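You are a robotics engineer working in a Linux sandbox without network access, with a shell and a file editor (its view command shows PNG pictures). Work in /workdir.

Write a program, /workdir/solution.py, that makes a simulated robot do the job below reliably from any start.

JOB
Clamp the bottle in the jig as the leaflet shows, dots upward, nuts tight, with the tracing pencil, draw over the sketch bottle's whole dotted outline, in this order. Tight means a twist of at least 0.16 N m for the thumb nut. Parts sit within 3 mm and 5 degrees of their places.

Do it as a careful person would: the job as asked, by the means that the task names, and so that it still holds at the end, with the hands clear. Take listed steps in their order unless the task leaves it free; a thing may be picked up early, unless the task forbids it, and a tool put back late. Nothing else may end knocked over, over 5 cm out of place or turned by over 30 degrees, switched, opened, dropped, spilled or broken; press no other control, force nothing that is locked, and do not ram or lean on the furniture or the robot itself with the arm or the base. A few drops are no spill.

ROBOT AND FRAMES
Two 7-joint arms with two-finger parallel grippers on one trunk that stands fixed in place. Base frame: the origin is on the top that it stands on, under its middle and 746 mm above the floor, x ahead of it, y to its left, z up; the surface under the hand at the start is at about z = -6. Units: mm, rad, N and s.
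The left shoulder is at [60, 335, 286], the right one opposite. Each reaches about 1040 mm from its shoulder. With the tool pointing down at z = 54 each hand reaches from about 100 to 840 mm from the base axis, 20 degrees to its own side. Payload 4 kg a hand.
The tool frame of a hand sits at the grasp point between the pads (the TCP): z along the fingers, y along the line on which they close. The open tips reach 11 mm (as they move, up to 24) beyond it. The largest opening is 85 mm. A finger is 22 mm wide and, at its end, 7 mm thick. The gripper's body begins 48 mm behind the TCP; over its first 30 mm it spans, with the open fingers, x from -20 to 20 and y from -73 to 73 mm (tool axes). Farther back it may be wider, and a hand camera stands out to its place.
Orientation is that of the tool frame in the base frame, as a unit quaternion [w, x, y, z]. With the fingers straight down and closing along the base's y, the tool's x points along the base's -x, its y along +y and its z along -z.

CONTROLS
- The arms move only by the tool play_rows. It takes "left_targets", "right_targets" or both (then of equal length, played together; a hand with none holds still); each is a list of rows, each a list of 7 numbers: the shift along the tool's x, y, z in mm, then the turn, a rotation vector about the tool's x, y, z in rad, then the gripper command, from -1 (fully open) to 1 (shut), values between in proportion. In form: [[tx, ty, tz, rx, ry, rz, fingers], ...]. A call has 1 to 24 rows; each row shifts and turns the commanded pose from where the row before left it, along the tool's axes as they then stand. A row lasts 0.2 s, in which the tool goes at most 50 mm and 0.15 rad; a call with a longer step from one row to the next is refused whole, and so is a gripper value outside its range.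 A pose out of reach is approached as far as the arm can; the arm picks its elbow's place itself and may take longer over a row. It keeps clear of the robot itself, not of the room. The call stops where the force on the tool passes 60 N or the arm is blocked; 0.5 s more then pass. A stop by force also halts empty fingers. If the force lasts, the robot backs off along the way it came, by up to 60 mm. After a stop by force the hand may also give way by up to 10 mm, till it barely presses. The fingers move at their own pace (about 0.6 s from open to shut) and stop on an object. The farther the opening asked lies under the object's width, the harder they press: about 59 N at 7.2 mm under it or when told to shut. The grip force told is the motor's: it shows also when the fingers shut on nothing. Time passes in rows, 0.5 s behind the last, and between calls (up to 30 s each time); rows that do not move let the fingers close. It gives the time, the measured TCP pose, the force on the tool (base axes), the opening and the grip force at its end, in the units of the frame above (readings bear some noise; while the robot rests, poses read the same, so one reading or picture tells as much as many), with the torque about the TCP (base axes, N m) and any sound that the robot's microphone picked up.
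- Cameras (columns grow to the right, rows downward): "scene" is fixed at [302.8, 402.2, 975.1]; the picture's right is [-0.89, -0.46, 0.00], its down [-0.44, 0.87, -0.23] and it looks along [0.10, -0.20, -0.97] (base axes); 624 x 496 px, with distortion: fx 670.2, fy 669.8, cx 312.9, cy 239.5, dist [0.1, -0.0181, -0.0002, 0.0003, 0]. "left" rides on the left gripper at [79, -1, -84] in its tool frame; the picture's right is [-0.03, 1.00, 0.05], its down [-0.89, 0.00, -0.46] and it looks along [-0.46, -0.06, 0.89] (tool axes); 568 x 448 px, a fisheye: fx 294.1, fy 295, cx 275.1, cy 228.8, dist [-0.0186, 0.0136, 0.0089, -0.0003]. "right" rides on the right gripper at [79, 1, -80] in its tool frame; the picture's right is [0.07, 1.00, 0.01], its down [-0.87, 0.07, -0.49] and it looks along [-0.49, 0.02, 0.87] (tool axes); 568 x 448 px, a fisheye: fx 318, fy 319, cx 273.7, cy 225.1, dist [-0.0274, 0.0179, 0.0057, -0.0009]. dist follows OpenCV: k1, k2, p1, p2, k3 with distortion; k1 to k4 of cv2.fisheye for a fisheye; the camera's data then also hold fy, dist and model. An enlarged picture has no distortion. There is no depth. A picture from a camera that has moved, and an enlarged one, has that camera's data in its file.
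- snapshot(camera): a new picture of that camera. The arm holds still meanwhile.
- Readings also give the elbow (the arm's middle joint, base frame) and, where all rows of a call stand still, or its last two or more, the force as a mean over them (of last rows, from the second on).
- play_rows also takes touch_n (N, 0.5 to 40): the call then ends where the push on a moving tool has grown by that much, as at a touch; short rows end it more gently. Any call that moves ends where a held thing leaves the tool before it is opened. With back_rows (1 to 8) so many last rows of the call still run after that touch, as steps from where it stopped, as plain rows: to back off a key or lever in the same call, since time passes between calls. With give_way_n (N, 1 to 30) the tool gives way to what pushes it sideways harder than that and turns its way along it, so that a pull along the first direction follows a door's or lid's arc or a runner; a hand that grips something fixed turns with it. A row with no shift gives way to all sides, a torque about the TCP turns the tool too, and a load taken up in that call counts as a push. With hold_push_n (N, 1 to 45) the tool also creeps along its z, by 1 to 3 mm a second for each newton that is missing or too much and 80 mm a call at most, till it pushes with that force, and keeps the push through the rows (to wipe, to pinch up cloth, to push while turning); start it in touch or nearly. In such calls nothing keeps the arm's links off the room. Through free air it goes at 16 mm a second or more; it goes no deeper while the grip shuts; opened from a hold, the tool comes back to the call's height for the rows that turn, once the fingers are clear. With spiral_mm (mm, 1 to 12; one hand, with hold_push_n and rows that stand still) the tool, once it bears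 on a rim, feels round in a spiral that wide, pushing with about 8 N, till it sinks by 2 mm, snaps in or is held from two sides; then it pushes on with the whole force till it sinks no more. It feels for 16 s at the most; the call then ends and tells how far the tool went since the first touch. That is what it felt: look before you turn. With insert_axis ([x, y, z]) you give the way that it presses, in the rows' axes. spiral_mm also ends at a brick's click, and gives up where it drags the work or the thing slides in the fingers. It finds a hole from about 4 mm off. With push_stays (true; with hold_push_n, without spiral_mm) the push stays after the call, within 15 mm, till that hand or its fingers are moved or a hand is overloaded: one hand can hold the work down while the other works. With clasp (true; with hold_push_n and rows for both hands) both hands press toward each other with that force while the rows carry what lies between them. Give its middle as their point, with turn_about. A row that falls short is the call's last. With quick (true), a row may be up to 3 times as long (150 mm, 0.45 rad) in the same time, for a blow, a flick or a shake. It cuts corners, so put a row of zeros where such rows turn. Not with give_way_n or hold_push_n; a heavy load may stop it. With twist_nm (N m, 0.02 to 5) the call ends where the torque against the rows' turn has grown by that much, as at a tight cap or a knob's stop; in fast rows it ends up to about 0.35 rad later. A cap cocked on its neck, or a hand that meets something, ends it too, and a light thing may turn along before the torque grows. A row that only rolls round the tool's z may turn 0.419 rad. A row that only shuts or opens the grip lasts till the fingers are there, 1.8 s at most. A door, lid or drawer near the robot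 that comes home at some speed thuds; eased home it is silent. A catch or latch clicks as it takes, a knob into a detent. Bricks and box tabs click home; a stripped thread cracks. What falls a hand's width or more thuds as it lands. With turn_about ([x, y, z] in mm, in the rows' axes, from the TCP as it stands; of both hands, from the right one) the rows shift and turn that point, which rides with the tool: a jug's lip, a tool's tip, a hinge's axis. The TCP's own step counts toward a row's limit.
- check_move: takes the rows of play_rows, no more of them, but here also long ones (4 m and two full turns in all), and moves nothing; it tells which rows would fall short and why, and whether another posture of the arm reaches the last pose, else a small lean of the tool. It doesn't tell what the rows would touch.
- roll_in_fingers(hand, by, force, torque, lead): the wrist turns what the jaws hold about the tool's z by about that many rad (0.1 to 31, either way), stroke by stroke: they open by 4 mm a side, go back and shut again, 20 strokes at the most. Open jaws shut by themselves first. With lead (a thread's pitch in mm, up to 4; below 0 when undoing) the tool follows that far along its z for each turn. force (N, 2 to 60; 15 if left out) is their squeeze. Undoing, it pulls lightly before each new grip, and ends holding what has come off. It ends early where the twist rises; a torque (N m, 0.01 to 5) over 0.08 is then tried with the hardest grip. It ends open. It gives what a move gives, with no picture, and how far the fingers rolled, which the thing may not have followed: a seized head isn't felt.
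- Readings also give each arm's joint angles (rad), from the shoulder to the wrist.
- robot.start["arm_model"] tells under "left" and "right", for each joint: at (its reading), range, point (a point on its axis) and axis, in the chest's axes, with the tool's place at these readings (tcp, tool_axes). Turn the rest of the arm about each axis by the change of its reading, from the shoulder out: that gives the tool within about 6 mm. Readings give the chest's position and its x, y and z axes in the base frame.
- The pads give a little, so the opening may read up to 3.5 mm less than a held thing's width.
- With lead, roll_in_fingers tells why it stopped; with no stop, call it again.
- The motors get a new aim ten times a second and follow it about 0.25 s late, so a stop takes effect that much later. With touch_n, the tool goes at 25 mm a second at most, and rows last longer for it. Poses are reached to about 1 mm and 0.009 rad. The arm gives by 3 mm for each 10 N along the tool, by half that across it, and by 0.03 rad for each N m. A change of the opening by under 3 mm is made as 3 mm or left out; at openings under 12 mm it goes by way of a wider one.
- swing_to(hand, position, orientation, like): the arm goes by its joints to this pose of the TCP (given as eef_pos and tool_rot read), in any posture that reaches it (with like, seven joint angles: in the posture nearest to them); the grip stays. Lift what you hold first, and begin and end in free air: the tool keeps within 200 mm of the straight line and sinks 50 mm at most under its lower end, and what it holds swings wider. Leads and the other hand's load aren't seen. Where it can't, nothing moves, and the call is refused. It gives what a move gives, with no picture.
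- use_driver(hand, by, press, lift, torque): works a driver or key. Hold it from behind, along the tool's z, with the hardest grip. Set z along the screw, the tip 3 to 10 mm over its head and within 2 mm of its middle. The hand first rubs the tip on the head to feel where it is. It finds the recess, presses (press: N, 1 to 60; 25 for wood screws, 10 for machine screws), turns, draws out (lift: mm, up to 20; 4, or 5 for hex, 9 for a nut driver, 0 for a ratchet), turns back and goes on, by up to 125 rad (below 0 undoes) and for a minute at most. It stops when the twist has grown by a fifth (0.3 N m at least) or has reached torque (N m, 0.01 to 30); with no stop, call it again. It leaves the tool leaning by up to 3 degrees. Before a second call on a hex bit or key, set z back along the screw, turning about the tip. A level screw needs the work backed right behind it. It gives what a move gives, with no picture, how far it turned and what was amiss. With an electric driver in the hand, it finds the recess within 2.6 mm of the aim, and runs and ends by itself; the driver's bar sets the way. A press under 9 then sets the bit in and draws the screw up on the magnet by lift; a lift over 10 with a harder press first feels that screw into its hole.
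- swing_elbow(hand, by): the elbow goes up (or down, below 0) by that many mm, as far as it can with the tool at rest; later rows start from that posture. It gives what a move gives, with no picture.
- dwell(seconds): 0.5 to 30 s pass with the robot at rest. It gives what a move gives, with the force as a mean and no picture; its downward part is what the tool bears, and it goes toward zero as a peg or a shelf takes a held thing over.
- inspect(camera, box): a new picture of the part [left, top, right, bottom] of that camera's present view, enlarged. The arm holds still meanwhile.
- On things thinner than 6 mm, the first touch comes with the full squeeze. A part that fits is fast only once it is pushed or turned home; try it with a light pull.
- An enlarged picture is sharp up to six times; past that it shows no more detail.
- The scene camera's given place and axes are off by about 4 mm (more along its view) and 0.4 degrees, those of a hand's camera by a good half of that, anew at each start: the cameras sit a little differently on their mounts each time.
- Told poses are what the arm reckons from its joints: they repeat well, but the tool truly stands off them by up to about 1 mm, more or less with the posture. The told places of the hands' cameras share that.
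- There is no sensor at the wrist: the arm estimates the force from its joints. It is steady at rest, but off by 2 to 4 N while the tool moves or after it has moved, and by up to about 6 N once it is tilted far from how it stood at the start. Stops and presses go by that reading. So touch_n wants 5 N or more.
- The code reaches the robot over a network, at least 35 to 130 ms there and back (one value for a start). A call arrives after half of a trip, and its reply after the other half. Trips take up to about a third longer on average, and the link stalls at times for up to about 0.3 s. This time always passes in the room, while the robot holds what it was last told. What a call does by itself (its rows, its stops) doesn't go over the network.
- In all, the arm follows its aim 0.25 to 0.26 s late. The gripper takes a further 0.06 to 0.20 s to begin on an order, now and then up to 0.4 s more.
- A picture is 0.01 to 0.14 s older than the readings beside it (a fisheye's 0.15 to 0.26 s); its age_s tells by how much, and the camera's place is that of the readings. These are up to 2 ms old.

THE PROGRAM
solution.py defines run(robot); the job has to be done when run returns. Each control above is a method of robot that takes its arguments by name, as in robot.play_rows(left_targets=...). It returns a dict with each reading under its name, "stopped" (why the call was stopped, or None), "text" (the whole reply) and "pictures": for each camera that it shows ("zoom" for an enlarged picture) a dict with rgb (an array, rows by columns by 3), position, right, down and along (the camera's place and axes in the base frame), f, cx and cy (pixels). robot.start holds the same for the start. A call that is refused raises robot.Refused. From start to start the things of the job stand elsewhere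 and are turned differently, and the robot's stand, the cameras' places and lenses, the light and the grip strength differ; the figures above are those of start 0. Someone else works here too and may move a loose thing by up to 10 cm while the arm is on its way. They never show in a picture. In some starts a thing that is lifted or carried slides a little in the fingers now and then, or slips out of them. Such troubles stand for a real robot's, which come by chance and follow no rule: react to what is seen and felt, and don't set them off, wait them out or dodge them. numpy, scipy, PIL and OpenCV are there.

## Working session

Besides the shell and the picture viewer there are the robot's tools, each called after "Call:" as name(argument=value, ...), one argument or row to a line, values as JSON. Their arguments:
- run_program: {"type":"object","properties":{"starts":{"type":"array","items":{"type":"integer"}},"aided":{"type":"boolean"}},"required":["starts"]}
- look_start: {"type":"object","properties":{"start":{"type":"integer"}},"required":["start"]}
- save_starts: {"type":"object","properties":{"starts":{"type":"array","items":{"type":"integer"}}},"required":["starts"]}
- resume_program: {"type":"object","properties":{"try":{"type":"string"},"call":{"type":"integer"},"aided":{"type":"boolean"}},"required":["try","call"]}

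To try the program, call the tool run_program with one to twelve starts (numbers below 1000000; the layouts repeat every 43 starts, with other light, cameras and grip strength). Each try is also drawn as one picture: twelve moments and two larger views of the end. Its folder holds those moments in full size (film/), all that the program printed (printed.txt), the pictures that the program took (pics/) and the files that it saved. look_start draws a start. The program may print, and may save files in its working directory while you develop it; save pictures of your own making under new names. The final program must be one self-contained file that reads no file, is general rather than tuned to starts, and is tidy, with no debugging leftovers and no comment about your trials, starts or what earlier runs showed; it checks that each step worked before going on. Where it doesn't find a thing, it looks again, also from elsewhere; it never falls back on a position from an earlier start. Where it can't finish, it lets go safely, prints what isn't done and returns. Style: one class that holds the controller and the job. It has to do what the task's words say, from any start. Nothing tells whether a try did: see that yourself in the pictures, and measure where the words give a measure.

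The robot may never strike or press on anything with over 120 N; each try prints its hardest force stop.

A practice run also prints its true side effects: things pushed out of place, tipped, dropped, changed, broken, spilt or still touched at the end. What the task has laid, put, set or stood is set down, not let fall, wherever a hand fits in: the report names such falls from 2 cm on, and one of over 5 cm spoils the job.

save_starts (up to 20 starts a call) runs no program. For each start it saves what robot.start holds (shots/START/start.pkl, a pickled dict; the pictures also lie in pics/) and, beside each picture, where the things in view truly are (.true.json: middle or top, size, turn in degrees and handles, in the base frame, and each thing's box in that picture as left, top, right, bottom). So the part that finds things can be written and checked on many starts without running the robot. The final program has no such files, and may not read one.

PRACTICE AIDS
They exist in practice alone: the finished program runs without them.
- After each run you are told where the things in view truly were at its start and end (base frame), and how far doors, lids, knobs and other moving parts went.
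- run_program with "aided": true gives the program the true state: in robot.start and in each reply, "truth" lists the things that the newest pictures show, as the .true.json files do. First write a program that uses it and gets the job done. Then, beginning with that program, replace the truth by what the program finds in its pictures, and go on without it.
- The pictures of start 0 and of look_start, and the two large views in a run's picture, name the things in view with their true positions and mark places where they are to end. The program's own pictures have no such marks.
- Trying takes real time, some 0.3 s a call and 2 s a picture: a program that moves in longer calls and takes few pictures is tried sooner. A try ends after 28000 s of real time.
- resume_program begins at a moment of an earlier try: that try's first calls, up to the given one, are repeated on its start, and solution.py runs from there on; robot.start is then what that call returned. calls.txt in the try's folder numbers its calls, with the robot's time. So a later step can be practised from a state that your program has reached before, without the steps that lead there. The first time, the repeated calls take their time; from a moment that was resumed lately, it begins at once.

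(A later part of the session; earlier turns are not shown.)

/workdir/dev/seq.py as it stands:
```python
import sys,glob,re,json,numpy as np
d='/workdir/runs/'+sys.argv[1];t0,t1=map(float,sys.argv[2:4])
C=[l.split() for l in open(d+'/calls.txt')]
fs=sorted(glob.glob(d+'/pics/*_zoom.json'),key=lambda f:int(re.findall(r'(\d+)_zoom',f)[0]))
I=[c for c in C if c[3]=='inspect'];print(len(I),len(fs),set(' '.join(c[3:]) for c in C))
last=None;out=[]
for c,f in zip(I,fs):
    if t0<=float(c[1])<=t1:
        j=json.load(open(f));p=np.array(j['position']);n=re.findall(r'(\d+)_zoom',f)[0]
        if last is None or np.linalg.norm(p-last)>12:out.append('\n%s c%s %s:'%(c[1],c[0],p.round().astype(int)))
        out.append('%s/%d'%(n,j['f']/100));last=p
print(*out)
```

View /workdir/runs/048_start25809/film.png

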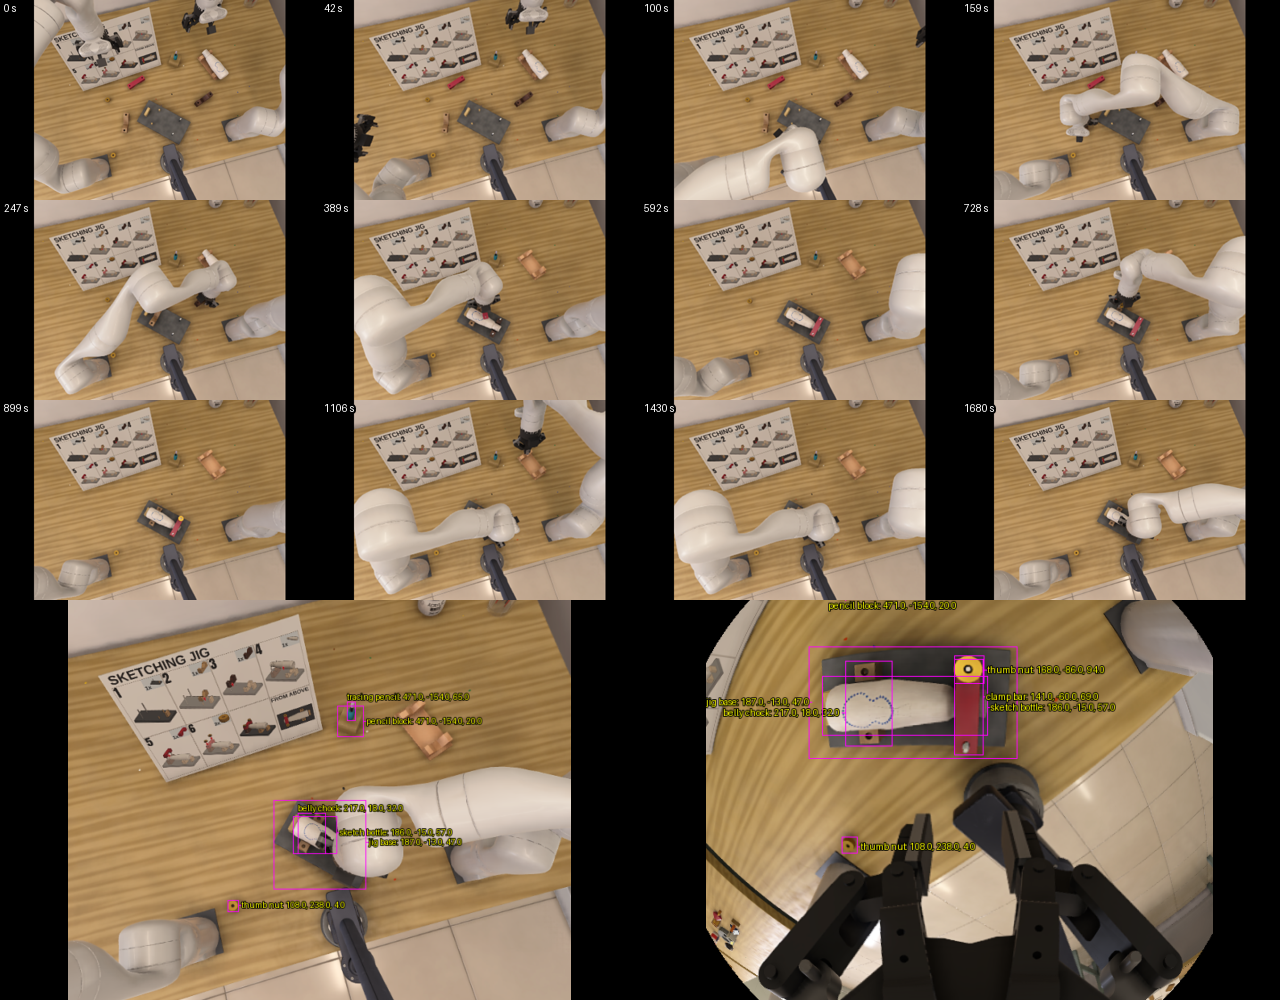

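```bash
cd /workdir/dev; python3 seq.py 048_start25809 400 950; echo; python3 seq.py 048_start962967 380 1000; cat ../src/h_search.py
```

```text
119 119 {'dwell', 'snapshot', 'inspect', 'swing_elbow', 'play_rows'}

412.9 c366 [ 204 -121  260]: 407/4 409/4 410/9 
456.6 c402 [209 146 151]: 445/21 447/21 
495.9 c429 [140 -40 303]: 473/5 475/5 476/14 
509.3 c440 [450 219 201]: 485/21 487/21 
549.7 c473 [200 -61 302]: 519/4 521/4 522/15 
557.6 c482 [332 103 373]: 528/21 529/21 530/19 
599.6 c513 [432 215 194]: 561/20 563/20 
630.9 c539 [385 283 195]: 588/20 
686.5 c591 [244 184 372]: 641/21 642/20 
693.0 c597 [292 214 170]: 648/21 650/21 
735.3 c636 [ 272 -138  223]: 688/4 690/4 691/21 692/17 
740.0 c643 [ 245 -166  195]: 695/17 
748.9 c651 [ 244 -166  258]: 703/4 705/4 706/20 
762.4 c663 [133  47 269]: 715/4 717/4

121 121 {'dwell', 'swing_elbow', 'inspect', 'snapshot', 'play_rows'}

380.5 c274 [ 446 -162  233]: 309/4 311/4 312/6 
387.0 c281 [ 398 -197  292]: 316/6 318/6 319/6 320/11 341/6 343/6 344/6 345/11 
443.1 c328 [ 225 -120  207]: 366/9 368/9 
469.0 c348 [ 396 -296  256]: 387/4 389/4 390/11 391/6 
474.6 c355 [ 364 -322  229]: 394/6 
488.1 c366 [ 364 -322  258]: 405/4 408/4 409/9 
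496.3 c374 [332 -78 195]: 414/21 416/21 453/21 
581.4 c418 [ 285 -154  371]: 461/21 
590.8 c427 [255 -73 196]: 470/21 472/21 
634.1 c466 [ 339 -148  244]: 510/5 512/5 513/21 514/16 
639.0 c473 [ 362 -178  218]: 517/16 
651.0 c484 [ 362 -179  281]: 529/6 531/6 532/21 
678.4 c506 [ 127 -171  182]: 552/21 554/21 
717.2 c535 [ 382 -264  302]: 582/5 584/5 585/17 
731.0 c551 [ 144 -193  371]: 598/21 599/21 600/19 601/21 
750.1 c569 [ 259 -190  125]: 617/21 619/21 
783.9 c593 [ 383 -265  302]: 641/5 643/5 644/18 
791.0 c601 [ 200 -190  371]: 650/21 651/18 652/21 653/21 
825.9 c623 [ 217 -142  189]: 672/21 674/21 
873.6 c659 [ 360 -272  302]: 709/4 711/4 712/17 
882.4 c667 [ 306 -308  264]: 718/4 720/4

    # ------------------------------------------------------------ finding things

    def find_leaflet(self):
        """Finds the leaflet, which also tells where the walls are. Till then the hands only draw in and turn."""
        views = []
        for least in (0.55, 0.5, 0.4):
            views += [self.snapshot(camera) for camera in ("scene", *HANDS)]
            score, pose = spot_leaflet(views, self.table)
            self.note("leaflet", score, pose[:3, 3], np.degrees(yaw_of(pose)))
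            if score > least:
                self.poses[LEAFLET], self.room = pose @ shift(y=-6), grain_frame(views, pose @ shift(y=89))
                self.note("room", np.degrees(yaw_of(self.room)))
                return
            for hand in HANDS:
                drawn_in = at_radius(self.arms[hand], at_height(self.aims[hand], 370), 300)
                self.move(hand, at_height(self.aims[hand], 370), touch_n=15)
                self.move(hand, drawn_in @ turn(-0.4 * self.arms[hand]["roll_sense"] * self.joints(hand)[6] * Z), touch_n=15)
            self.rest()
        raise Trouble("the leaflet isn't found")

    def is_vacant(self, name, pose):
        """Whether a thing can be at a pose: in nothing else, and off the table only if it has fallen onto something."""
        points = carried(pose, core_points(name))
        depths = {part: depth_in(SHAPES[part], carried(inverse(place), points)).max() for part, place in self.poses.items()
                  if part not in (name, LEAFLET, HOLDERS.get(name), *self.riders(name))}
        aloft = carried(pose, SHAPES[name]["skin"])[:, 2].min() > self.table + 17
        borne = name in self.lost and any(depth > -25 for part, depth in depths.items() if part not in NUTS)
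        return (max(depths.values(), default=0) < 1 and (borne or not aloft)
                and in_work_area((inverse(self.poses[LEAFLET]) @ pose)[:3, 3]))

    def recognise(self, hand, name, poses, count):
        """Of the first vacant poses, the one that enlarged views bear out best, with its support beyond chance."""
        shape, others, views, best = SHAPES[name], self.bodies(name), [], (None, 0.0)
        for pose in itertools.islice(filter(partial(self.is_vacant, name), poses), count):
            skin = carried(pose, shape["skin"])
            view = next((view for view in views if in_picture(view, project(view, skin)).all()), None)
            if view is None and len(views) < 4:
                view = self.enlarge(hand, skin, 20)
                views += [view] if view else []
            if view:
                pose, support = fit_near(name, pose, view, others, 5)
                edges = len(edge_profiles(shape, pose, [view], pose, 1, others)[0])
                self.note("  try", name, round(support, 2), edges, pose[:3, 3], pose[2, :3], view["file"])
                best = max(best, (pose, support - 2 / np.sqrt(edges + 1)), key=lambda fit: fit[1])
        return best

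    def identify(self, view, name, middle, misses):
        """Looks for a thing round a middle in a hand's view, the more openly the more looks have missed it."""
        view, poses, best = dict(view, screens=self.bodies(name)), [], (None, 0.0)
        upsets, slack = 2 if name in self.lost else int(misses > 7), 0.04 * max(0, misses - 3)
        for upset in range(upsets + 1):
            poses = poses[:2] + list(itertools.islice(spot_thing(name, upset, view, middle, (260, 180, 90)[upset], slack), 60))
            if upset >= min(upsets, 1):
                best = max(best, self.recognise(view["camera"], name, poses, (3, 12, 40)[upset]), key=lambda fit: fit[1])
            if best[1] > 0.6:
                break
        self.note("identify", name, round(best[1], 2))
        if best[1] > 0.49:
            self.move_record(name, best[0])
            self.lost.pop(name, None)
        return best[1] > 0.49

    def search(self, *names):
        """Looks for things from one place after another, each time where they are likeliest to be."""
        area = grid(np.arange(-640, 660, 40), np.arange(-640, 160, 40), [0])
        area = area[in_work_area(area)]
        chance = 0.05 + (np.abs(area[:, :2] - [15, -270]) < [450, 240]).all(1)
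        area, missing = carried(at_height(self.poses[LEAFLET], self.table), area), list(names)
        last, spoilt = self.lost.get(names[0], self.poses.get(names[0])), list(self.spoilt)
        if last is not None:
            chance += 3000 * np.exp(-norm(area[:, :2] - last[:2, 3]) / 45)
        for look in range(16):
            if look == 6:
                chance += self.hints(missing[0], area) * chance.sum()
            middle = area[(np.exp(-(cdist(area, area) / 190) ** 2) @ chance).argmax()]
            chance *= 1 - 0.5 * (norm(area - middle) < 130)
            try:
                view = self.snapshot(self.look_down_on(middle, 380, 90))
            except Trouble:
                continue
            finally:
                self.spoilt.append((self.busy, self.last_goal))
            self.note("look", self.busy, middle, view["file"])
            self.calibrate(self.busy)
            missing = [name for name in missing if not self.identify(view, name, middle, look)]
            if not missing:
                self.spoilt = spoilt
                return
            clear = np.mean([in_sight(view, area[None] + offset)[0][0] for offset in grid((-40, 40), (-40, 40), [0])], 0)
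            chance *= 1 - 0.92 * clear ** 2 * (np.abs(area - middle).max(1) < 230)
        raise Trouble(f"the {missing[0]} isn't found")

    def hints(self, name, area):
        """Which points of the area lie by something that the scene camera might take for a thing."""
        view = self.snapshot("scene")
        poses = [pose for upset in (0, 1) for pose in
                 itertools.islice(filter(partial(self.is_vacant, name), spot_thing(name, upset, view, area.mean(0), 600)), 2)]
        return sum(norm(area - pose[:3, 3]) < 60 for pose in poses)

    def survey(self):
        """Finds the leaflet, the kit and the table's height."""
        for hand in HANDS:
            self.calibrate(hand)
            self.unwind(hand)
        if LEAFLET not in self.poses:
            self.find_leaflet()
        missing = [name for name in KIT if name not in self.poses]
        if missing:
            self.search(*missing)
        self.measure_jig()
        for name in KIT:
            usual = self.table + stances(name, 0)[0][0][2, 3]
            if abs(self.poses[name][2, 3] - usual) < 8:
                self.move_record(name, at_height(self.poses[name], usual))
```

View /workdir/runs/048_start962967/film.png

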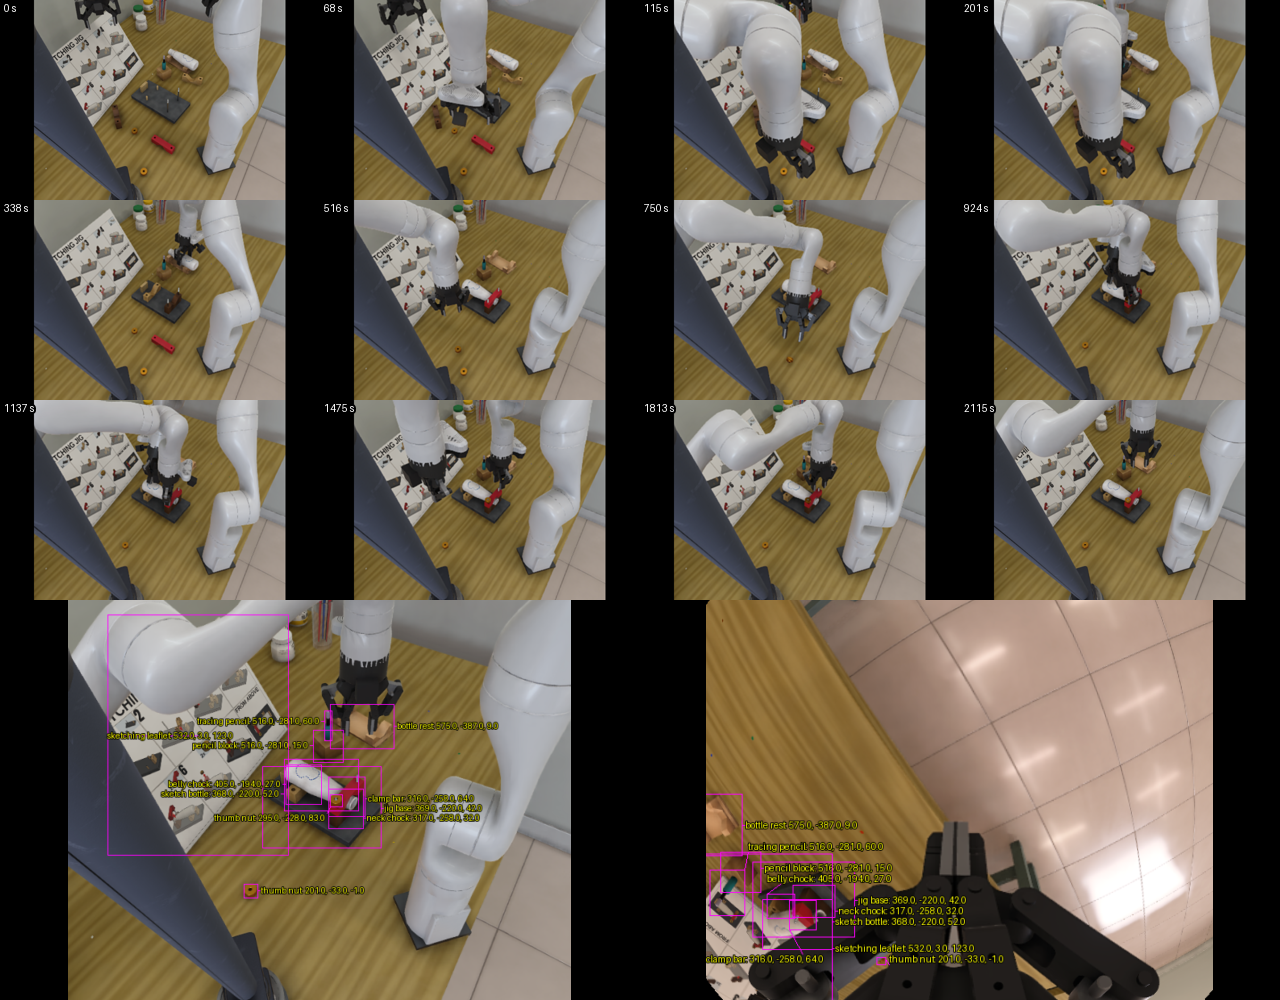

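```bash
cd /workdir/dev; A=../runs/048_start25809/pics; B=../runs/048_start962967/pics; python3 mont.py 5 300 $A/445_zoom.png $A/476_zoom.png $A/485_zoom.png $A/522_zoom.png $A/706_zoom.png $B/532_zoom.png $B/585_zoom.png $B/644_zoom.png $B/672_zoom.png $B/712_zoom.png; cat ../src/c_fit.py
```

```text
# ---------------------------------------------------------------- fitting shapes to pictures

def hidden(points, eye, bodies):
    """Which points the bodies, as (solids, pose) pairs, screen from the eye."""
    screened = np.zeros(len(points), bool)
    for solids, pose in bodies:
        back = inverse(pose)
        local, local_eye = carried(back, points), carried(back, eye)
        for faces in solids:
            start = local @ faces[:, :3].T + faces[:, 3] + 0.15
            slope = (local_eye - local) @ faces[:, :3].T + 1e-9
            cut = -start / slope
            screened |= np.where(slope < 0, cut, 0).max(1).clip(0) < np.where(slope > 0, cut, 1).min(1)
    return screened


def outline(shape, eye):
    """Points and tangents of a shape's edges and of its silhouette from an eye in its own frame."""
    creases = shape["creases"]
    creases = creases[((eye - creases[:, :1]) * creases[:, 2:]).sum(-1).prod(1) < 0]
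    points, tangents = [shape["edges"][:, :3], creases[:, 0]], [shape["edges"][:, 3:], creases[:, 1]]
    for frame, height, radius, slope in shape["rounds"]:
        e = carried(inverse(frame), eye)
        cosine = (radius + slope * (e[2] - height)) / (np.hypot(e[0], e[1]) + 1e-9)
        ok = np.abs(cosine) < 0.98
        for side in (-1, 1):
            angle = np.arctan2(e[1], e[0]) + side * np.arccos(cosine[ok])
            out = np.outer(np.cos(angle), X) + np.outer(np.sin(angle), Y)
            points.append(carried(frame, out * radius[ok, None] + np.outer(height[ok], Z)))
            tangents.append(unit(out * slope[ok, None] + Z) @ frame[:3, :3].T)
    return np.vstack(points), np.vstack(tangents)


def edge_profiles(shape, pose, views, frame, reach, others, steps=15):
    """Contrast across the visible edges of a shape, sampled to reach mm on either side of them.

    Gives, for each edge point, the contrasts, the spacing of the samples in mm, and how far the edge
    moves for each part of a twist in frame.
    """
    found = [(np.zeros((0, 2 * steps + 1)), np.zeros(0), np.zeros((0, 6)))]
    for view in views:
        eye = view["pose"][:3, 3]
        points, tangents = outline(shape, carried(inverse(pose), eye))
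        points, tangents = carried(pose, points), tangents @ pose[:3, :3].T
        across = np.cross(tangents, unit(points - eye))
        ok = in_picture(view, project(view, points), 5) & (norm(across) > 0.2)
        ok[ok] = ~hidden(points[ok], eye, [(shape["solids"], pose), *view["screens"], *others])
        if not ok.any():
            continue
        points, tangents, across = points[ok], tangents[ok], unit(across[ok])
        pixels = project(view, points)
        along = unit(project(view, points + 0.1 * tangents) - pixels)
        per_mm = (project(view, points + 0.1 * across) - pixels) * 10
        per_mm -= along * (per_mm * along).sum(1, keepdims=True)
        scale = np.median(norm(per_mm))
        spacing = max(reach / steps, 0.3 / scale)
        blur = max(1.0, 0.8 * spacing * scale)
        line = pixels[:, None] + per_mm[:, None] * (np.arange(-steps, steps + 1) * spacing)[:, None]
        image = tones(view, blur)
        over, beside = blur * unit(per_mm)[:, None], 1.5 * blur * along[:, None]
        ahead = [sample(image, line + over + k * beside) for k in (-1, 0, 1)]
        behind = [sample(image, line - over + k * beside) for k in (-1, 0, 1)]
        contrast = norm(sum(ahead) - sum(behind)) / 3
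        askew = norm(ahead[2] + behind[2] - ahead[0] - behind[0]) / 3
        lever = np.cross(points - frame[:3, 3], across)
        found.append(((contrast - askew).clip(0), np.full(len(points), spacing),
                      np.hstack([across @ frame[:3, :3], lever @ frame[:3, :3]])))
    return [np.concatenate(part) for part in zip(*found)]


def search_pose(shape, pose, views, frame, spans, others=()):
    """The pose with the strongest edges among all twists in frame that stay within spans."""
    spans = np.asarray(spans, float)
    reach = norm(spans[:3]) + 0.5 * norm(spans[3:]) * shape["radius"]
    contrast, spacing, motion = edge_profiles(shape, pose, views, frame, reach, others, steps=24)
    if len(contrast) < 12:
        return pose
    some = slice(None, None, 1 + len(contrast) // 350)
    merit = np.pad(contrast / (contrast + 0.06), ((0, 0), (1, 1)))[some]
    counts = (25, 25, 25, 11, 11, 11) if np.count_nonzero(spans[:3]) < 3 else (17, 17, 17, 5, 5, 5)
    ranges = [np.linspace(-s, s, n) if s else [0.0] for s, n in zip(spans, counts)]
    twists = np.stack(np.meshgrid(*ranges), -1).reshape(-1, 6)
    cells = (twists @ (motion / spacing[:, None])[some].T + 25.5).astype(int).clip(0, 50)
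    return nudged(pose, frame, twists[merit[np.arange(len(merit)), cells].sum(1).argmax()])


def nearest_edges(contrast, spacing):
    """For each profile the offset in mm of its best peak near the middle, and that peak's contrast."""
    steps = contrast.shape[1] // 2
    left, middle, right = contrast[:, :-2], contrast[:, 1:-1], contrast[:, 2:]
    offsets = np.arange(1 - steps, steps)
    merit = np.where((middle >= left) & (middle > right), middle / (middle + 0.08), 0)
    best = np.arange(len(contrast)), (merit * np.exp(-2 * (offsets / steps) ** 2)).argmax(1)
    bend = np.minimum(left[best] + right[best] - 2 * middle[best], -1e-9)
    fraction = (0.5 * (left[best] - right[best]) / bend).clip(-0.5, 0.5)
    return (offsets[best[1]] + fraction) * spacing, np.where(merit[best] > 0, middle[best], 0)


def refine_pose(shape, pose, views, frame, slack, others=(), reaches=(2.0, 1.2, 1.0)):
    """Least-squares fit to the nearest edges; slack is how much each part of a twist in frame may give.

    Gives the pose and its support: the share of the visible edges that the pictures show, taken
    along the frame's x or y, whichever is less.
    """
    stiffness = 1 / np.maximum(slack, 1e-7) ** 2
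    total, support = np.zeros(6), 0.0
    for reach in reaches:
        contrast, spacing, motion = edge_profiles(shape, pose, views, frame, reach, others)
        if len(contrast) < 12:
            return pose, 0.0
        offset, strength = nearest_edges(contrast, spacing)
        noise = np.maximum(3 * spacing, shape["vague"])
        twist = np.zeros(6)
        for width in (3, 2, 1, 1):
            miss = (offset - motion @ twist) / (width * noise)
            weight = strength ** 2 / (strength ** 2 + 0.04 ** 2) / (1 + miss ** 2) ** 2 / (2 * noise) ** 2
            normal = (motion.T * weight) @ motion + np.diag(stiffness)
            twist = np.linalg.solve(normal, motion.T @ (weight * offset) - stiffness * total)
        pose, total = nudged(pose, frame, twist), total + twist
        met = (np.abs(offset - motion @ twist) < 1.7 * noise) & (strength > 0.035)
        support = min(np.average(met, weights=motion[:, axis] ** 2 + 1e-6) for axis in (0, 1))
    return pose, float(support)


def fit_near(name, pose, view, others, span, tilt=0.0):
    """Fits a thing at rest within span mm of a pose; gives the pose and its support.

    One picture tells little about how far away a small round thing is, so that keeps its height.
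    """
    shape, standing = SHAPES[name], abs(pose[2, 2]) > 0.999 and name in ROUND
    depth, spin = (0, 0) if standing else (min(2, shape["radius"] / 20), 4 / shape["radius"])
    frame, reaches = level(pose @ shift(*middle_of(shape))), (2.0, 1.2, 1.0)
    if np.abs(pose[2, :3]).max() < 0.999:
        tilt, reaches = 0.15, (5.0, 4.0, 3.0, *reaches)
    seen = search_pose(shape, pose, [view], frame, [span, span, 0, 0, 0, spin], others)
    frame = seen @ inverse(pose) @ frame
    seen = search_pose(shape, seen, [view], frame, [2, 2, 1.5 * depth, 0, 0, spin / 6], others)
    return refine_pose(shape, seen, [view], frame, [3, 3, depth + 40 * tilt, tilt, tilt, spin], others, reaches)
```

View /tmp/m.png

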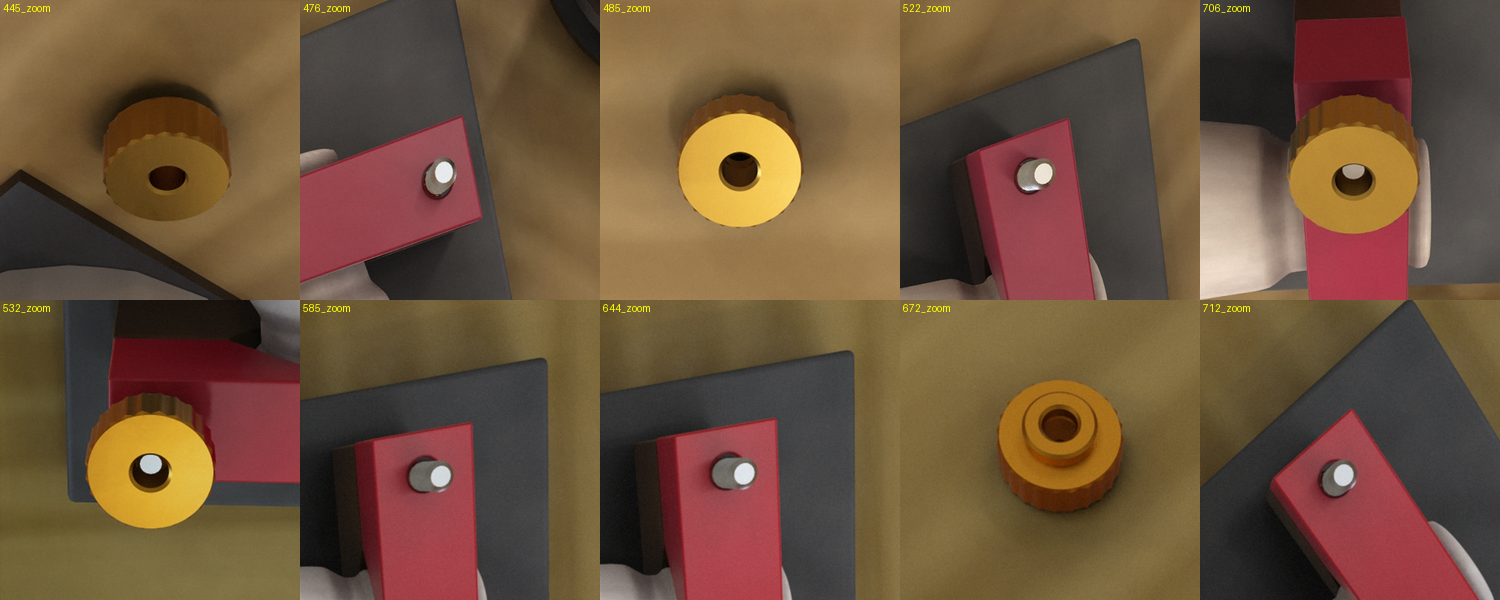

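```bash
cd /workdir/dev; B=../runs/048_start962967; ls $B/pics | grep -v json | awk -F_ '$1>=545 && $1<=715' | tr '\n' ' '; sed -n 500,668p $B/calls.txt | awk '{printf "%s:%s:%s ", $1,$2,substr($4,1,4)}'; echo; A=../runs/048_start25809;  sed -n 398,600p $A/calls.txt | awk '{printf "%s:%s:%s ", $1,$2,substr($4,1,4)}'
```

```text
552_zoom.png 554_zoom.png 582_zoom.png 584_zoom.png 585_zoom.png 597_left.png 598_zoom.png 599_zoom.png 600_zoom.png 601_zoom.png 617_zoom.png 619_zoom.png 641_zoom.png 643_zoom.png 644_zoom.png 649_left.png 650_zoom.png 651_zoom.png 652_zoom.png 653_zoom.png 672_zoom.png 674_zoom.png 709_zoom.png 711_zoom.png 712_zoom.png 500:673.3:play 501:674.3:play 502:675.2:swin 503:676.0:play 504:676.9:swin 505:678.2:dwel 506:678.4:insp 507:679.7:dwel 508:679.8:insp 509:683.6:play 510:686.7:play 511:687.5:play 512:688.6:dwel 513:689.4:play 514:690.2:play 515:691.4:dwel 516:692.1:play 517:693.0:play 518:694.1:dwel 519:696.0:play 520:697.1:dwel 521:698.7:play 522:702.4:play 523:703.3:swin 524:704.4:play 525:705.3:swin 526:707.4:dwel 527:708.6:play 528:709.8:play 529:710.7:swin 530:711.9:play 531:712.8:swin 532:714.6:play 533:715.8:dwel 534:717.1:dwel 535:717.2:insp 536:718.8:dwel 537:719.0:insp 538:719.3:insp 539:720.5:play 540:721.4:swin 541:722.4:play 542:723.4:swin 543:724.4:play 544:725.3:swin 545:726.3:play 546:727.2:swin 547:728.0:play 548:728.9:swin 549:730.0:dwel 550:730.1:snap 551:731.0:insp 552:731.5:insp 553:731.8:insp 554:732.2:insp 555:737.2:play 556:738.3:play 557:739.2:swin 558:740.2:play 559:741.1:swin 560:742.1:play 561:743.0:swin 562:744.1:play 563:745.0:swin 564:746.0:play 565:747.0:swin 566:747.8:play 567:748.7:swin 568:750.0:dwel 569:750.1:insp 570:751.5:dwel 571:751.6:insp 572:754.6:play 573:757.6:play 574:758.4:play 575:759.5:dwel 576:761.2:play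 577:762.4:dwel 578:764.0:play 579:766.4:play 580:767.3:swin 581:768.4:play 582:769.3:swin 583:770.4:play 584:771.3:swin 585:772.5:play 586:773.7:swin 587:775.8:dwel 588:778.2:play 589:780.6:play 590:781.4:play 591:782.5:dwel 592:783.8:dwel 593:783.9:insp 594:785.5:dwel 595:785.6:insp 596:785.9:insp 597:788.1:play 598:788.9:play 599:790.0:dwel 600:790.1:snap 601:791.0:insp 602:791.4:insp 603:791.6:insp 604:791.8:insp 605:806.7:play 606:807.9:play 607:808.9:play 608:809.9:play 609:810.8:swin 610:811.8:play 611:812.8:swin 612:813.8:play 613:814.7:swin 614:815.7:play 615:816.8:swin 616:817.8:play 617:818.8:swin 618:819.8:play 619:821.0:swin 620:823.0:play 621:824.4:play 622:825.7:dwel 623:825.9:insp 624:827.2:dwel 625:827.3:insp 626:830.2:play 627:833.2:play 628:834.0:play 629:835.1:dwel 630:836.1:play 631:836.9:play 632:838.0:dwel 633:838.9:play 634:839.7:play 635:840.8:dwel 636:841.6:play 637:842.4:play 638:843.5:dwel 639:844.7:play 640:845.8:dwel 641:847.5:play 642:850.9:play 643:851.9:play 644:852.8:swin 645:854.0:play 646:855.0:swin 647:856.0:play 648:857.1:swin 649:858.1:play 650:859.3:swin 651:860.4:play 652:861.4:swin 653:863.6:dwel 654:866.6:play 655:869.5:play 656:871.1:play 657:872.2:dwel 658:873.5:dwel 659:873.6:insp 660:875.2:dwel 661:875.3:insp 662:875.6:insp 663:877.2:play 664:878.9:play 665:880.9:play 666:882.2:dwel 667:882.4:insp 668:883.8:dwel 
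398:453.3:play 399:454.2:play 400:455.3:play 401:456.6:dwel 402:456.6:insp 403:457.9:dwel 404:458.0:insp 405:461.0:play 406:463.9:play 407:464.7:play 408:465.7:dwel 409:466.5:play 410:467.2:play 411:468.3:dwel 412:469.2:play 413:470.2:dwel 414:471.8:play 415:473.8:play 416:474.6:swin 417:476.6:dwel 418:479.6:play 419:482.7:play 420:484.6:play 421:486.6:play 422:488.5:play 423:490.5:play 424:491.3:swin 425:492.5:play 426:493.6:swin 427:494.6:dwel 428:495.9:dwel 429:495.9:insp 430:497.4:dwel 431:497.4:insp 432:497.7:insp 433:498.9:play 434:501.0:play 435:503.0:play 436:504.9:play 437:506.9:play 438:508.0:play 439:509.3:dwel 440:509.3:insp 441:510.6:dwel 442:510.7:insp 443:513.7:play 444:516.6:play 445:517.4:play 446:518.6:dwel 447:519.4:play 448:520.1:play 449:521.2:dwel 450:521.9:play 451:522.7:play 452:523.7:dwel 453:524.5:play 454:525.2:play 455:526.3:dwel 456:527.2:play 457:527.9:play 458:529.0:dwel 459:529.7:play 460:530.5:play 461:531.6:play 462:532.6:dwel 463:534.2:play 464:536.8:play 465:538.8:dwel 466:542.0:play 467:544.1:play 468:545.2:swin 469:546.5:play 470:547.4:swin 471:548.4:dwel 472:549.7:dwel 473:549.7:insp 474:551.2:dwel 475:551.3:insp 476:551.5:insp 477:553.7:play 478:554.8:swin 479:555.6:play 480:556.7:dwel 481:556.7:snap 482:557.6:insp 483:557.8:insp 484:558.0:insp 485:560.1:play 486:563.2:play 487:565.9:play 488:567.5:swin 489:568.5:play 490:569.8:swin 491:570.9:play 492:572.1:swin 493:573.0:play 494:574.4:swin 495:575.4:play 496:576.7:swin 497:577.7:play 498:578.7:swin 499:580.4:play 500:581.7:swin 501:582.7:play 502:584.0:swin 503:584.8:play 504:585.8:swin 505:588.5:play 506:589.4:swin 507:592.1:play 508:594.8:play 509:595.7:play 510:597.4:play 511:598.3:swin 512:599.5:dwel 513:599.6:insp 514:600.9:dwel 515:600.9:insp 516:603.9:play 517:606.9:play 518:607.6:play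 519:608.7:dwel 520:609.4:play 521:610.2:play 522:611.2:dwel 523:612.0:play 524:612.7:play 525:613.8:dwel 526:614.9:play 527:616.0:dwel 528:617.1:play 529:618.2:play 530:619.4:play 531:621.5:dwel 532:623.8:play 533:625.0:play 534:627.0:play 535:627.9:play 536:628.9:play 537:629.6:play 538:630.9:dwel 539:630.9:insp 540:634.7:play 541:637.4:play 542:638.3:swin 543:641.1:play 544:641.9:swin 545:643.3:play 546:644.1:swin 547:645.6:play 548:646.5:swin 549:647.4:play 550:648.3:swin 551:649.4:play 552:650.2:swin 553:651.2:play 554:652.0:swin 555:653.0:play 556:653.8:swin 557:654.7:play 558:655.7:play 559:656.6:play 560:657.5:swin 561:658.5:play 562:659.3:swin 563:660.2:play 564:661.1:swin 565:662.2:play 566:663.0:swin 567:664.0:play 568:664.9:play 569:665.9:play 570:666.8:play 571:667.7:swin 572:668.6:play 573:669.5:swin 574:670.4:play 575:671.7:swin 576:672.6:play 577:674.0:swin 578:675.1:play 579:676.2:swin 580:677.2:play 581:678.3:swin 582:679.2:play 583:680.2:swin 584:681.1:play 585:682.2:swin 586:683.2:play 587:684.0:swin 588:685.2:play 589:686.2:dwel 590:686.3:snap 591:686.5:insp 592:686.6:insp 593:688.2:play 594:690.2:play 595:691.7:play 596:693.0:dwel 597:693.0:insp 598:694.3:dwel 599:694.3:insp 600:697.5:play 
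```

```bash
cd /workdir; cat src/b_shapes.py | sed -n 95,324p
```

```text
def rims(*circles):
    return dict(edges=[circle(*c) for c in circles])


def assemble(*pieces, radius=50.0, vague=0.25):
    """One shape of several pieces; vague is how closely, in mm, real edges follow it."""
    def joined(key):
        return [item for piece in pieces for item in piece.get(key, [])]

    edges = np.vstack([np.zeros((0, 6)), *joined("edges")])
    return dict(edges=edges, creases=np.vstack([np.zeros((0, 4, 3)), *joined("creases")]), rounds=joined("rounds"),
                solids=joined("solids"), skin=np.vstack([edges[::3, :3], *joined("skin")]), radius=radius, vague=vague)


def notched_block(width, height, mouth, depth, bore, notch_up):
    """A chock or the clamp bar: a block with a V notch and a hole at each end."""
    floor, sole = mouth - depth, height - depth
    half = [(46, 0), (46, height), (mouth, height), (floor, sole)]
    profile = half + [(-x, z) for x, z in reversed(half)]
    pieces = [[(-46, 0), (46, 0), (46, sole), (-46, sole)], half + [(floor, 0)],
              [(-x, z) for x, z in half + [(floor, 0)]]]
    if not notch_up:
        profile, *pieces = [[(x, height - z) for x, z in p] for p in (profile, *pieces)]
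    holes = rims(*[((x, 0, z), bore / 2, 30) for x in (-HOLE_OFFSET, HOLE_OFFSET) for z in (0, height)])
    pinches = [(axis, size, (x, 0, height / 2)) for axis, size in ((Y, width), (Z, height)) for x in (-35, 35)]
    return dict(assemble(prism(profile, -width / 2, width / 2, pieces), holes), pinches=pinches)


def pin_pair(x, top, radius):
    """The pegs or the studs, as pieces."""
    profile = [(PLATE_TOP, radius), (top - 2, radius), (top, 0.68 * radius), (top, 0)]
    return [lathe(shift(x, y), profile, (top - PLATE_TOP) / 30) for y in (-HOLE_OFFSET, HOLE_OFFSET)] + [
        rims(*[((x, y, z), r, 20) for y in (-HOLE_OFFSET, HOLE_OFFSET) for z, r in profile[::2]])]


def jig_shape():
    return assemble(block(-PLATE_END, PLATE_END, -PLATE_SIDE, PLATE_SIDE, 4, PLATE_TOP - 0.8, 4),
                    block(STOP_X, 95.5, -20, 20, PLATE_TOP, 55.7),
                    *pin_pair(PEG_X, PEG_TOP, 4), *pin_pair(STUD_X, STUD_TOP, 3), radius=130.0)


def tip_reach(opening):
    """How far the finger tips reach beyond the TCP."""
    return np.sqrt(57.15 ** 2 - (opening / 2 - 5.2) ** 2) - 32.7


def tip_corners(opening):
    side = opening / 2 + PAD_THICKNESS
    return grid((-PAD_WIDTH / 2, PAD_WIDTH / 2), (-side, side), [tip_reach(opening)])


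@lru_cache(maxsize=None)
def hand_solids(opening):
    """Convex parts of the hand in the tool frame: pads, fingers, links and palm, then what lies behind the lens."""
    tip, pad = tip_reach(opening), opening / 2

    def part(x0, x1, section):
        return hull([(x, y, z) for x in (x0, x1) for y, z in section])

    def pair(half, section):
        return [part(-half, half, [(side * y, z) for y, z in section]) for side in (-1, 1)]

    def box(y0, y1, z0, z1):
        return list(itertools.product((y0, y1), (z0, z1)))

    return (pair(PAD_WIDTH / 2, box(pad, pad + PAD_THICKNESS, tip - PAD_LENGTH, tip))
            + pair(8, box(pad + PAD_THICKNESS, pad + 14.5, tip - 42, tip - 6))
            + pair(20, [(pad + 1, tip - 40), (pad + 8, tip - 37.5), (pad + 30, tip - 45), (pad + 34, tip - 53),
                        (70, tip - 92), (68, tip - 106), (35, -100), (6, -82)])
            + [part(-20, 20, [(-22, -48), (22, -48), (-43, -80), (43, -80)]),
               part(-38, 38, box(-43, 43, -160, -78)), part(-62, 0, box(-21, 21, -128, -86)),
               part(40, 102, box(-17, 17, -125, -76)), part(0, 82, box(-46, 46, -180, -136)),
               part(-44, 44, box(-44, 44, -350, -160))])


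def pressing_holds(spots):
    """Ways to press on the spots with shut fingers. A hold is a cost, a tool pose in the jig's frame and a width."""
    holds, bearings = [], np.arange(12) * np.pi / 6
    for spot, lean, toward, spin in itertools.product(spots, (0, 0.4, 0.75, 1.05), bearings, bearings[::3]):
        tool = turn(toward * Z) @ turn(lean * Y) @ pointing_down(0, 0, 0, spin)
        corners = carried(tool, tip_corners(0))
        if (lean or not spin) and spot[1] * tool[1, 2] < 14:
            holds.append((12 * lean ** 2, shift(*spot - corners[corners[:, 2] < corners[:, 2].min() + 1].mean(0)) @ tool, 0))
    return holds


def gripping_holds():
    """Ways to grip the bottle at either end of its outline, with the pads flat on its facets."""
    holds = []
    for x, lean, facet, spin in itertools.product((72, 0, -15), np.arange(0.15, 1.3, 0.15), range(-3, 3), (0, np.pi)):
        roll = (facet + FACET_PHASE) * 2 * np.pi / FACETS
        tool = (shift(x, 0, BOTTLE_IN_JIG) @ turn(roll * X) @ turn(np.sign(x - 30) * lean * Y)
                @ pointing_down(0, 0, tip_reach(2 * BELLY_RADIUS) - 12, spin))
        holds.append((6 * lean ** 2 + 15 * roll ** 2, tool, 2 * np.interp(x, *np.transpose(BOTTLE_BODY))))
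    return holds


def pads_shape(front=10.0, tip=9.0, length=35.0, inner=44.8, outer=49.95):
    """The light strips on the open pads that the hand's camera looks at."""
    edges = []
    for y0, y1 in ((inner, outer), (-inner, -outer)):
        edges += [segment((front, y, tip - length), (front, y, tip - 6), 1.0) for y in (y0, y1)]
        edges += [segment((front, y0, z), (front, y1, z), 0.4) for z in (tip - length, tip)]
    return assemble(dict(edges=edges), vague=0.15)


def pencil_shape(low=34.5, high=73.0, end=110.5, sleeve=8.4, body=3.8, cone=16.0):
    """Its frame lies at its tip, with z along it."""
    return assemble(lathe(np.eye(4), [(0, 0), (0, 0.5), (cone, body), (low, body)], 1.0),
                    lathe(np.eye(4), [(low, body), (low, sleeve), (high, sleeve), (high, body)], 1.0),
                    lathe(np.eye(4), [(high, body), (end, body), (113, 0)], 1.0), radius=60.0, vague=0.4)


def pencil_block_shape():
    """The hole in the block, and the room that the block takes however it is turned."""
    room = [circle(z * Z, radius, 40)[:, :3] for z, radius in ((0, 35), (BLOCK_HEIGHT, 35), (BLOCK_HEIGHT, 20))]
    core = hull(np.vstack(room[:2]) * [0.7, 0.7, 1])
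    return assemble(rims((BLOCK_HEIGHT * Z, 4.9, 60)), dict(skin=room, solids=[core]), radius=35.0)


def rest_shape():
    """The bottle's rest, in the frame of the bottle that lies in it."""
    return assemble(block(-84, 66, -36, 36, -BOTTLE_IN_REST, -33), block(-76, -58, -36, 36, -33, -5),
                    block(36, 60, -36, 36, -33, -12))


def leaflet_shape():
    """The most room that the leaflet and its prop take; the frame lies at the middle of its foot, y pointing back."""
    slices = [segment((x, 0, 0), (x, 145, 290), 5) for x in np.linspace(-232, 232, 20)]
    slices += [segment((x, 145, 290), (x, 215, 0), 5) for x in (-232, 0, 232)]
    return assemble(dict(edges=[*slices, segment((-232, 145, 290), (232, 145, 290), 5)]))


def in_work_area(points):
    """Which points in the leaflet's frame lie before it or beside it."""
    return points[..., 1] < 130 * (np.abs(points[..., 0]) > 230)


def gripped(shape, width, tips, spins=2, offsets=(0,), rolls=(0,), leans=(0, 0.15, -0.15, 0.3, -0.3, 0.45, -0.45)):
    """A shape with the ways to take it: its width between the pads, and the height of the finger tips on it.

    A grip is a cost, which is least for a plain one, a tool pose in the shape's frame and a width.
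    """
    grips = []
    for lean, roll, along, spin in itertools.product(leans, rolls, offsets, range(spins)):
        pose = (turn(roll * X) @ flat_pose(along, 0, tips + 0.4 * PAD_WIDTH * abs(lean), 2 * np.pi * spin / spins)
                @ turn(lean * Y) @ pointing_down(0, 0, tip_reach(width), 0))
        grips.append((40 * np.hypot(lean, roll) + 0.25 * abs(along - offsets[0]), pose, width))
    return dict(shape, width=width, grips=sorted(grips, key=lambda grip: grip[0]))


def nut_shape():
    edges = rims((NUT_HEIGHT * Z, 11.6, 70), (4 * Z, 11.7, 50), (NUT_HEIGHT * Z, 3.8, 40), (0 * Z, 6.9, 40), (0 * Z, 3.8, 30))
    return assemble(lathe(np.eye(4), [(4, 11.8), (NUT_HEIGHT, 11.8)]), lathe(np.eye(4), [(0, 7), (4, 7)]), edges, radius=12.0)


def pinched_round(shape, height):
    return dict(shape, pinches=[(axis, shape["width"], height * Z) for axis in circle(0 * Z, 1, 12)[:6, :3]])


SHAPES = {
    JIG: gripped(jig_shape(), 40, 32, offsets=(97,)),
    BELLY_CHOCK: gripped(notched_block(24, 30, 26.8, 21.7, 8.7, True), 24, 4, offsets=(0, -16, 16)),
    NECK_CHOCK: gripped(notched_block(22, 40, 21.5, 18, 6.8, True), 22, 13, offsets=(0, -16, 16)),
    BAR: gripped(notched_block(22, 24, 21.5, 17, 7.0, False), 22, 15, offsets=(0, -16, 16)),
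    BOTTLE: gripped(assemble(*[lathe(turn(np.pi / 2 * Y), part) for part in (BOTTLE_NECK, BOTTLE_BODY)],
                             radius=85.0, vague=0.4), 52, -15, offsets=(12, 0), rolls=(0, -0.2, 0.2, -0.4, 0.4)),
    PENCIL: pinched_round(gripped(pencil_shape(), 17, 44, spins=16, leans=(0, 0.15, -0.15, 0.3, 0.45)), PENCIL_PIVOT),
    **dict.fromkeys(NUTS, pinched_round(gripped(nut_shape(), 24, 3.5, spins=16), 9)),
    PENCIL_BLOCK: pencil_block_shape(),
    REST: rest_shape(),
    LEAFLET: leaflet_shape(),
}


def middle_of(shape):
    return (shape["skin"].min(0) + shape["skin"].max(0)) / 2


def depth_in(shape, points):
    """How deep points in a shape's frame lie in its solids."""
    return np.max([-(points @ faces[:, :3].T + faces[:, 3]).max(1) for faces in shape["solids"]], 0)


@lru_cache(maxsize=None)
def core_points(name):
    """Points well inside a thing."""
    skin = SHAPES[name]["skin"]
    points = np.random.default_rng(0).uniform(skin.min(0), skin.max(0), (600, 3))
    return points[depth_in(SHAPES[name], points) > 2.5][:40]


def resting(name, rotation):
    """The pose in which a thing, turned by a rotation vector, rests on the origin."""
    pose = turn(rotation) @ shift(*-middle_of(SHAPES[name]))
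    return shift(z=-carried(pose, SHAPES[name]["skin"])[:, 2].min()) @ pose


def stances(name, upset):
    """Poses of a thing over the origin, each with how many turns about the upright look alike.

    Upset 0 is how the thing is laid out, 1 how it may lie flat after a fall, and 2 how it may lean on something.
    """
    is_round = name in ROUND
    alike = 99 if is_round else 1 if name in (JIG, BOTTLE) else 2
    if upset == 0 or name in (JIG, PENCIL_BLOCK):
        return [(shift(z={BOTTLE: BOTTLE_IN_REST, PENCIL: PENCIL_IN_BLOCK}.get(name, 0)), alike)]
    if upset == 1:
        turns = [(0 * X, alike), (np.pi / 2 * Y, 1), (np.pi * X, alike), (np.pi / 2 * X, 1)]
        turns, heights = {BOTTLE: turns[:1], PENCIL: turns[1:2]}.get(name, turns[:3] if is_round else turns), (0, PLATE_TOP)
    else:
        pitches = np.arange(1, 12) * np.pi / 12 if is_round else np.arange(-3 if name == BOTTLE else 0, 5) * 0.25
        rolls = [0] if is_round or name == BOTTLE else np.arange(16) * np.pi / 8
        turns, heights = [(rotation_vector(turn(a * Y) @ turn(b * X)), 1) for a in pitches for b in rolls], (0, PLATE_TOP, 45)
    return [(shift(z=height) @ resting(name, rotation), count) for rotation, count in turns for height in heights]


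def turning_grips(name, pose):
    """Grips on a thing at any pose, leaning so far that the hand can turn it onto another face."""
    floor, grips = carried(pose, SHAPES[name]["skin"])[:, 2].min() + 2.5, []
    for (axis, width, point), side in itertools.product(SHAPES[name].get("pinches", []), (-1, 1)):
        closing, over = side * pose[:3, :3] @ axis, shift(*carried(pose, point))
        if abs(closing[2]) < (0.2 if name == PENCIL else 0.75):
            down = unit(closing * closing[2] - Z)
            over[:3, :3] = np.column_stack([np.cross(closing, down), closing, down])
            for lean in (0, 0.3, -0.3, 0.6, -0.6, 0.8, -0.8, 0.97, -0.97):
                tool = over @ turn(lean * Y) @ shift(z=9 - tip_reach(width))
                lift = max(0, floor - carried(tool, tip_corners(width))[:, 2].min())
                grips.append((8 + 10 * abs(closing[2]) + 6 * abs(abs(lean) - 0.8), inverse(pose) @ shift(z=lift) @ tool, width))
    return grips
```

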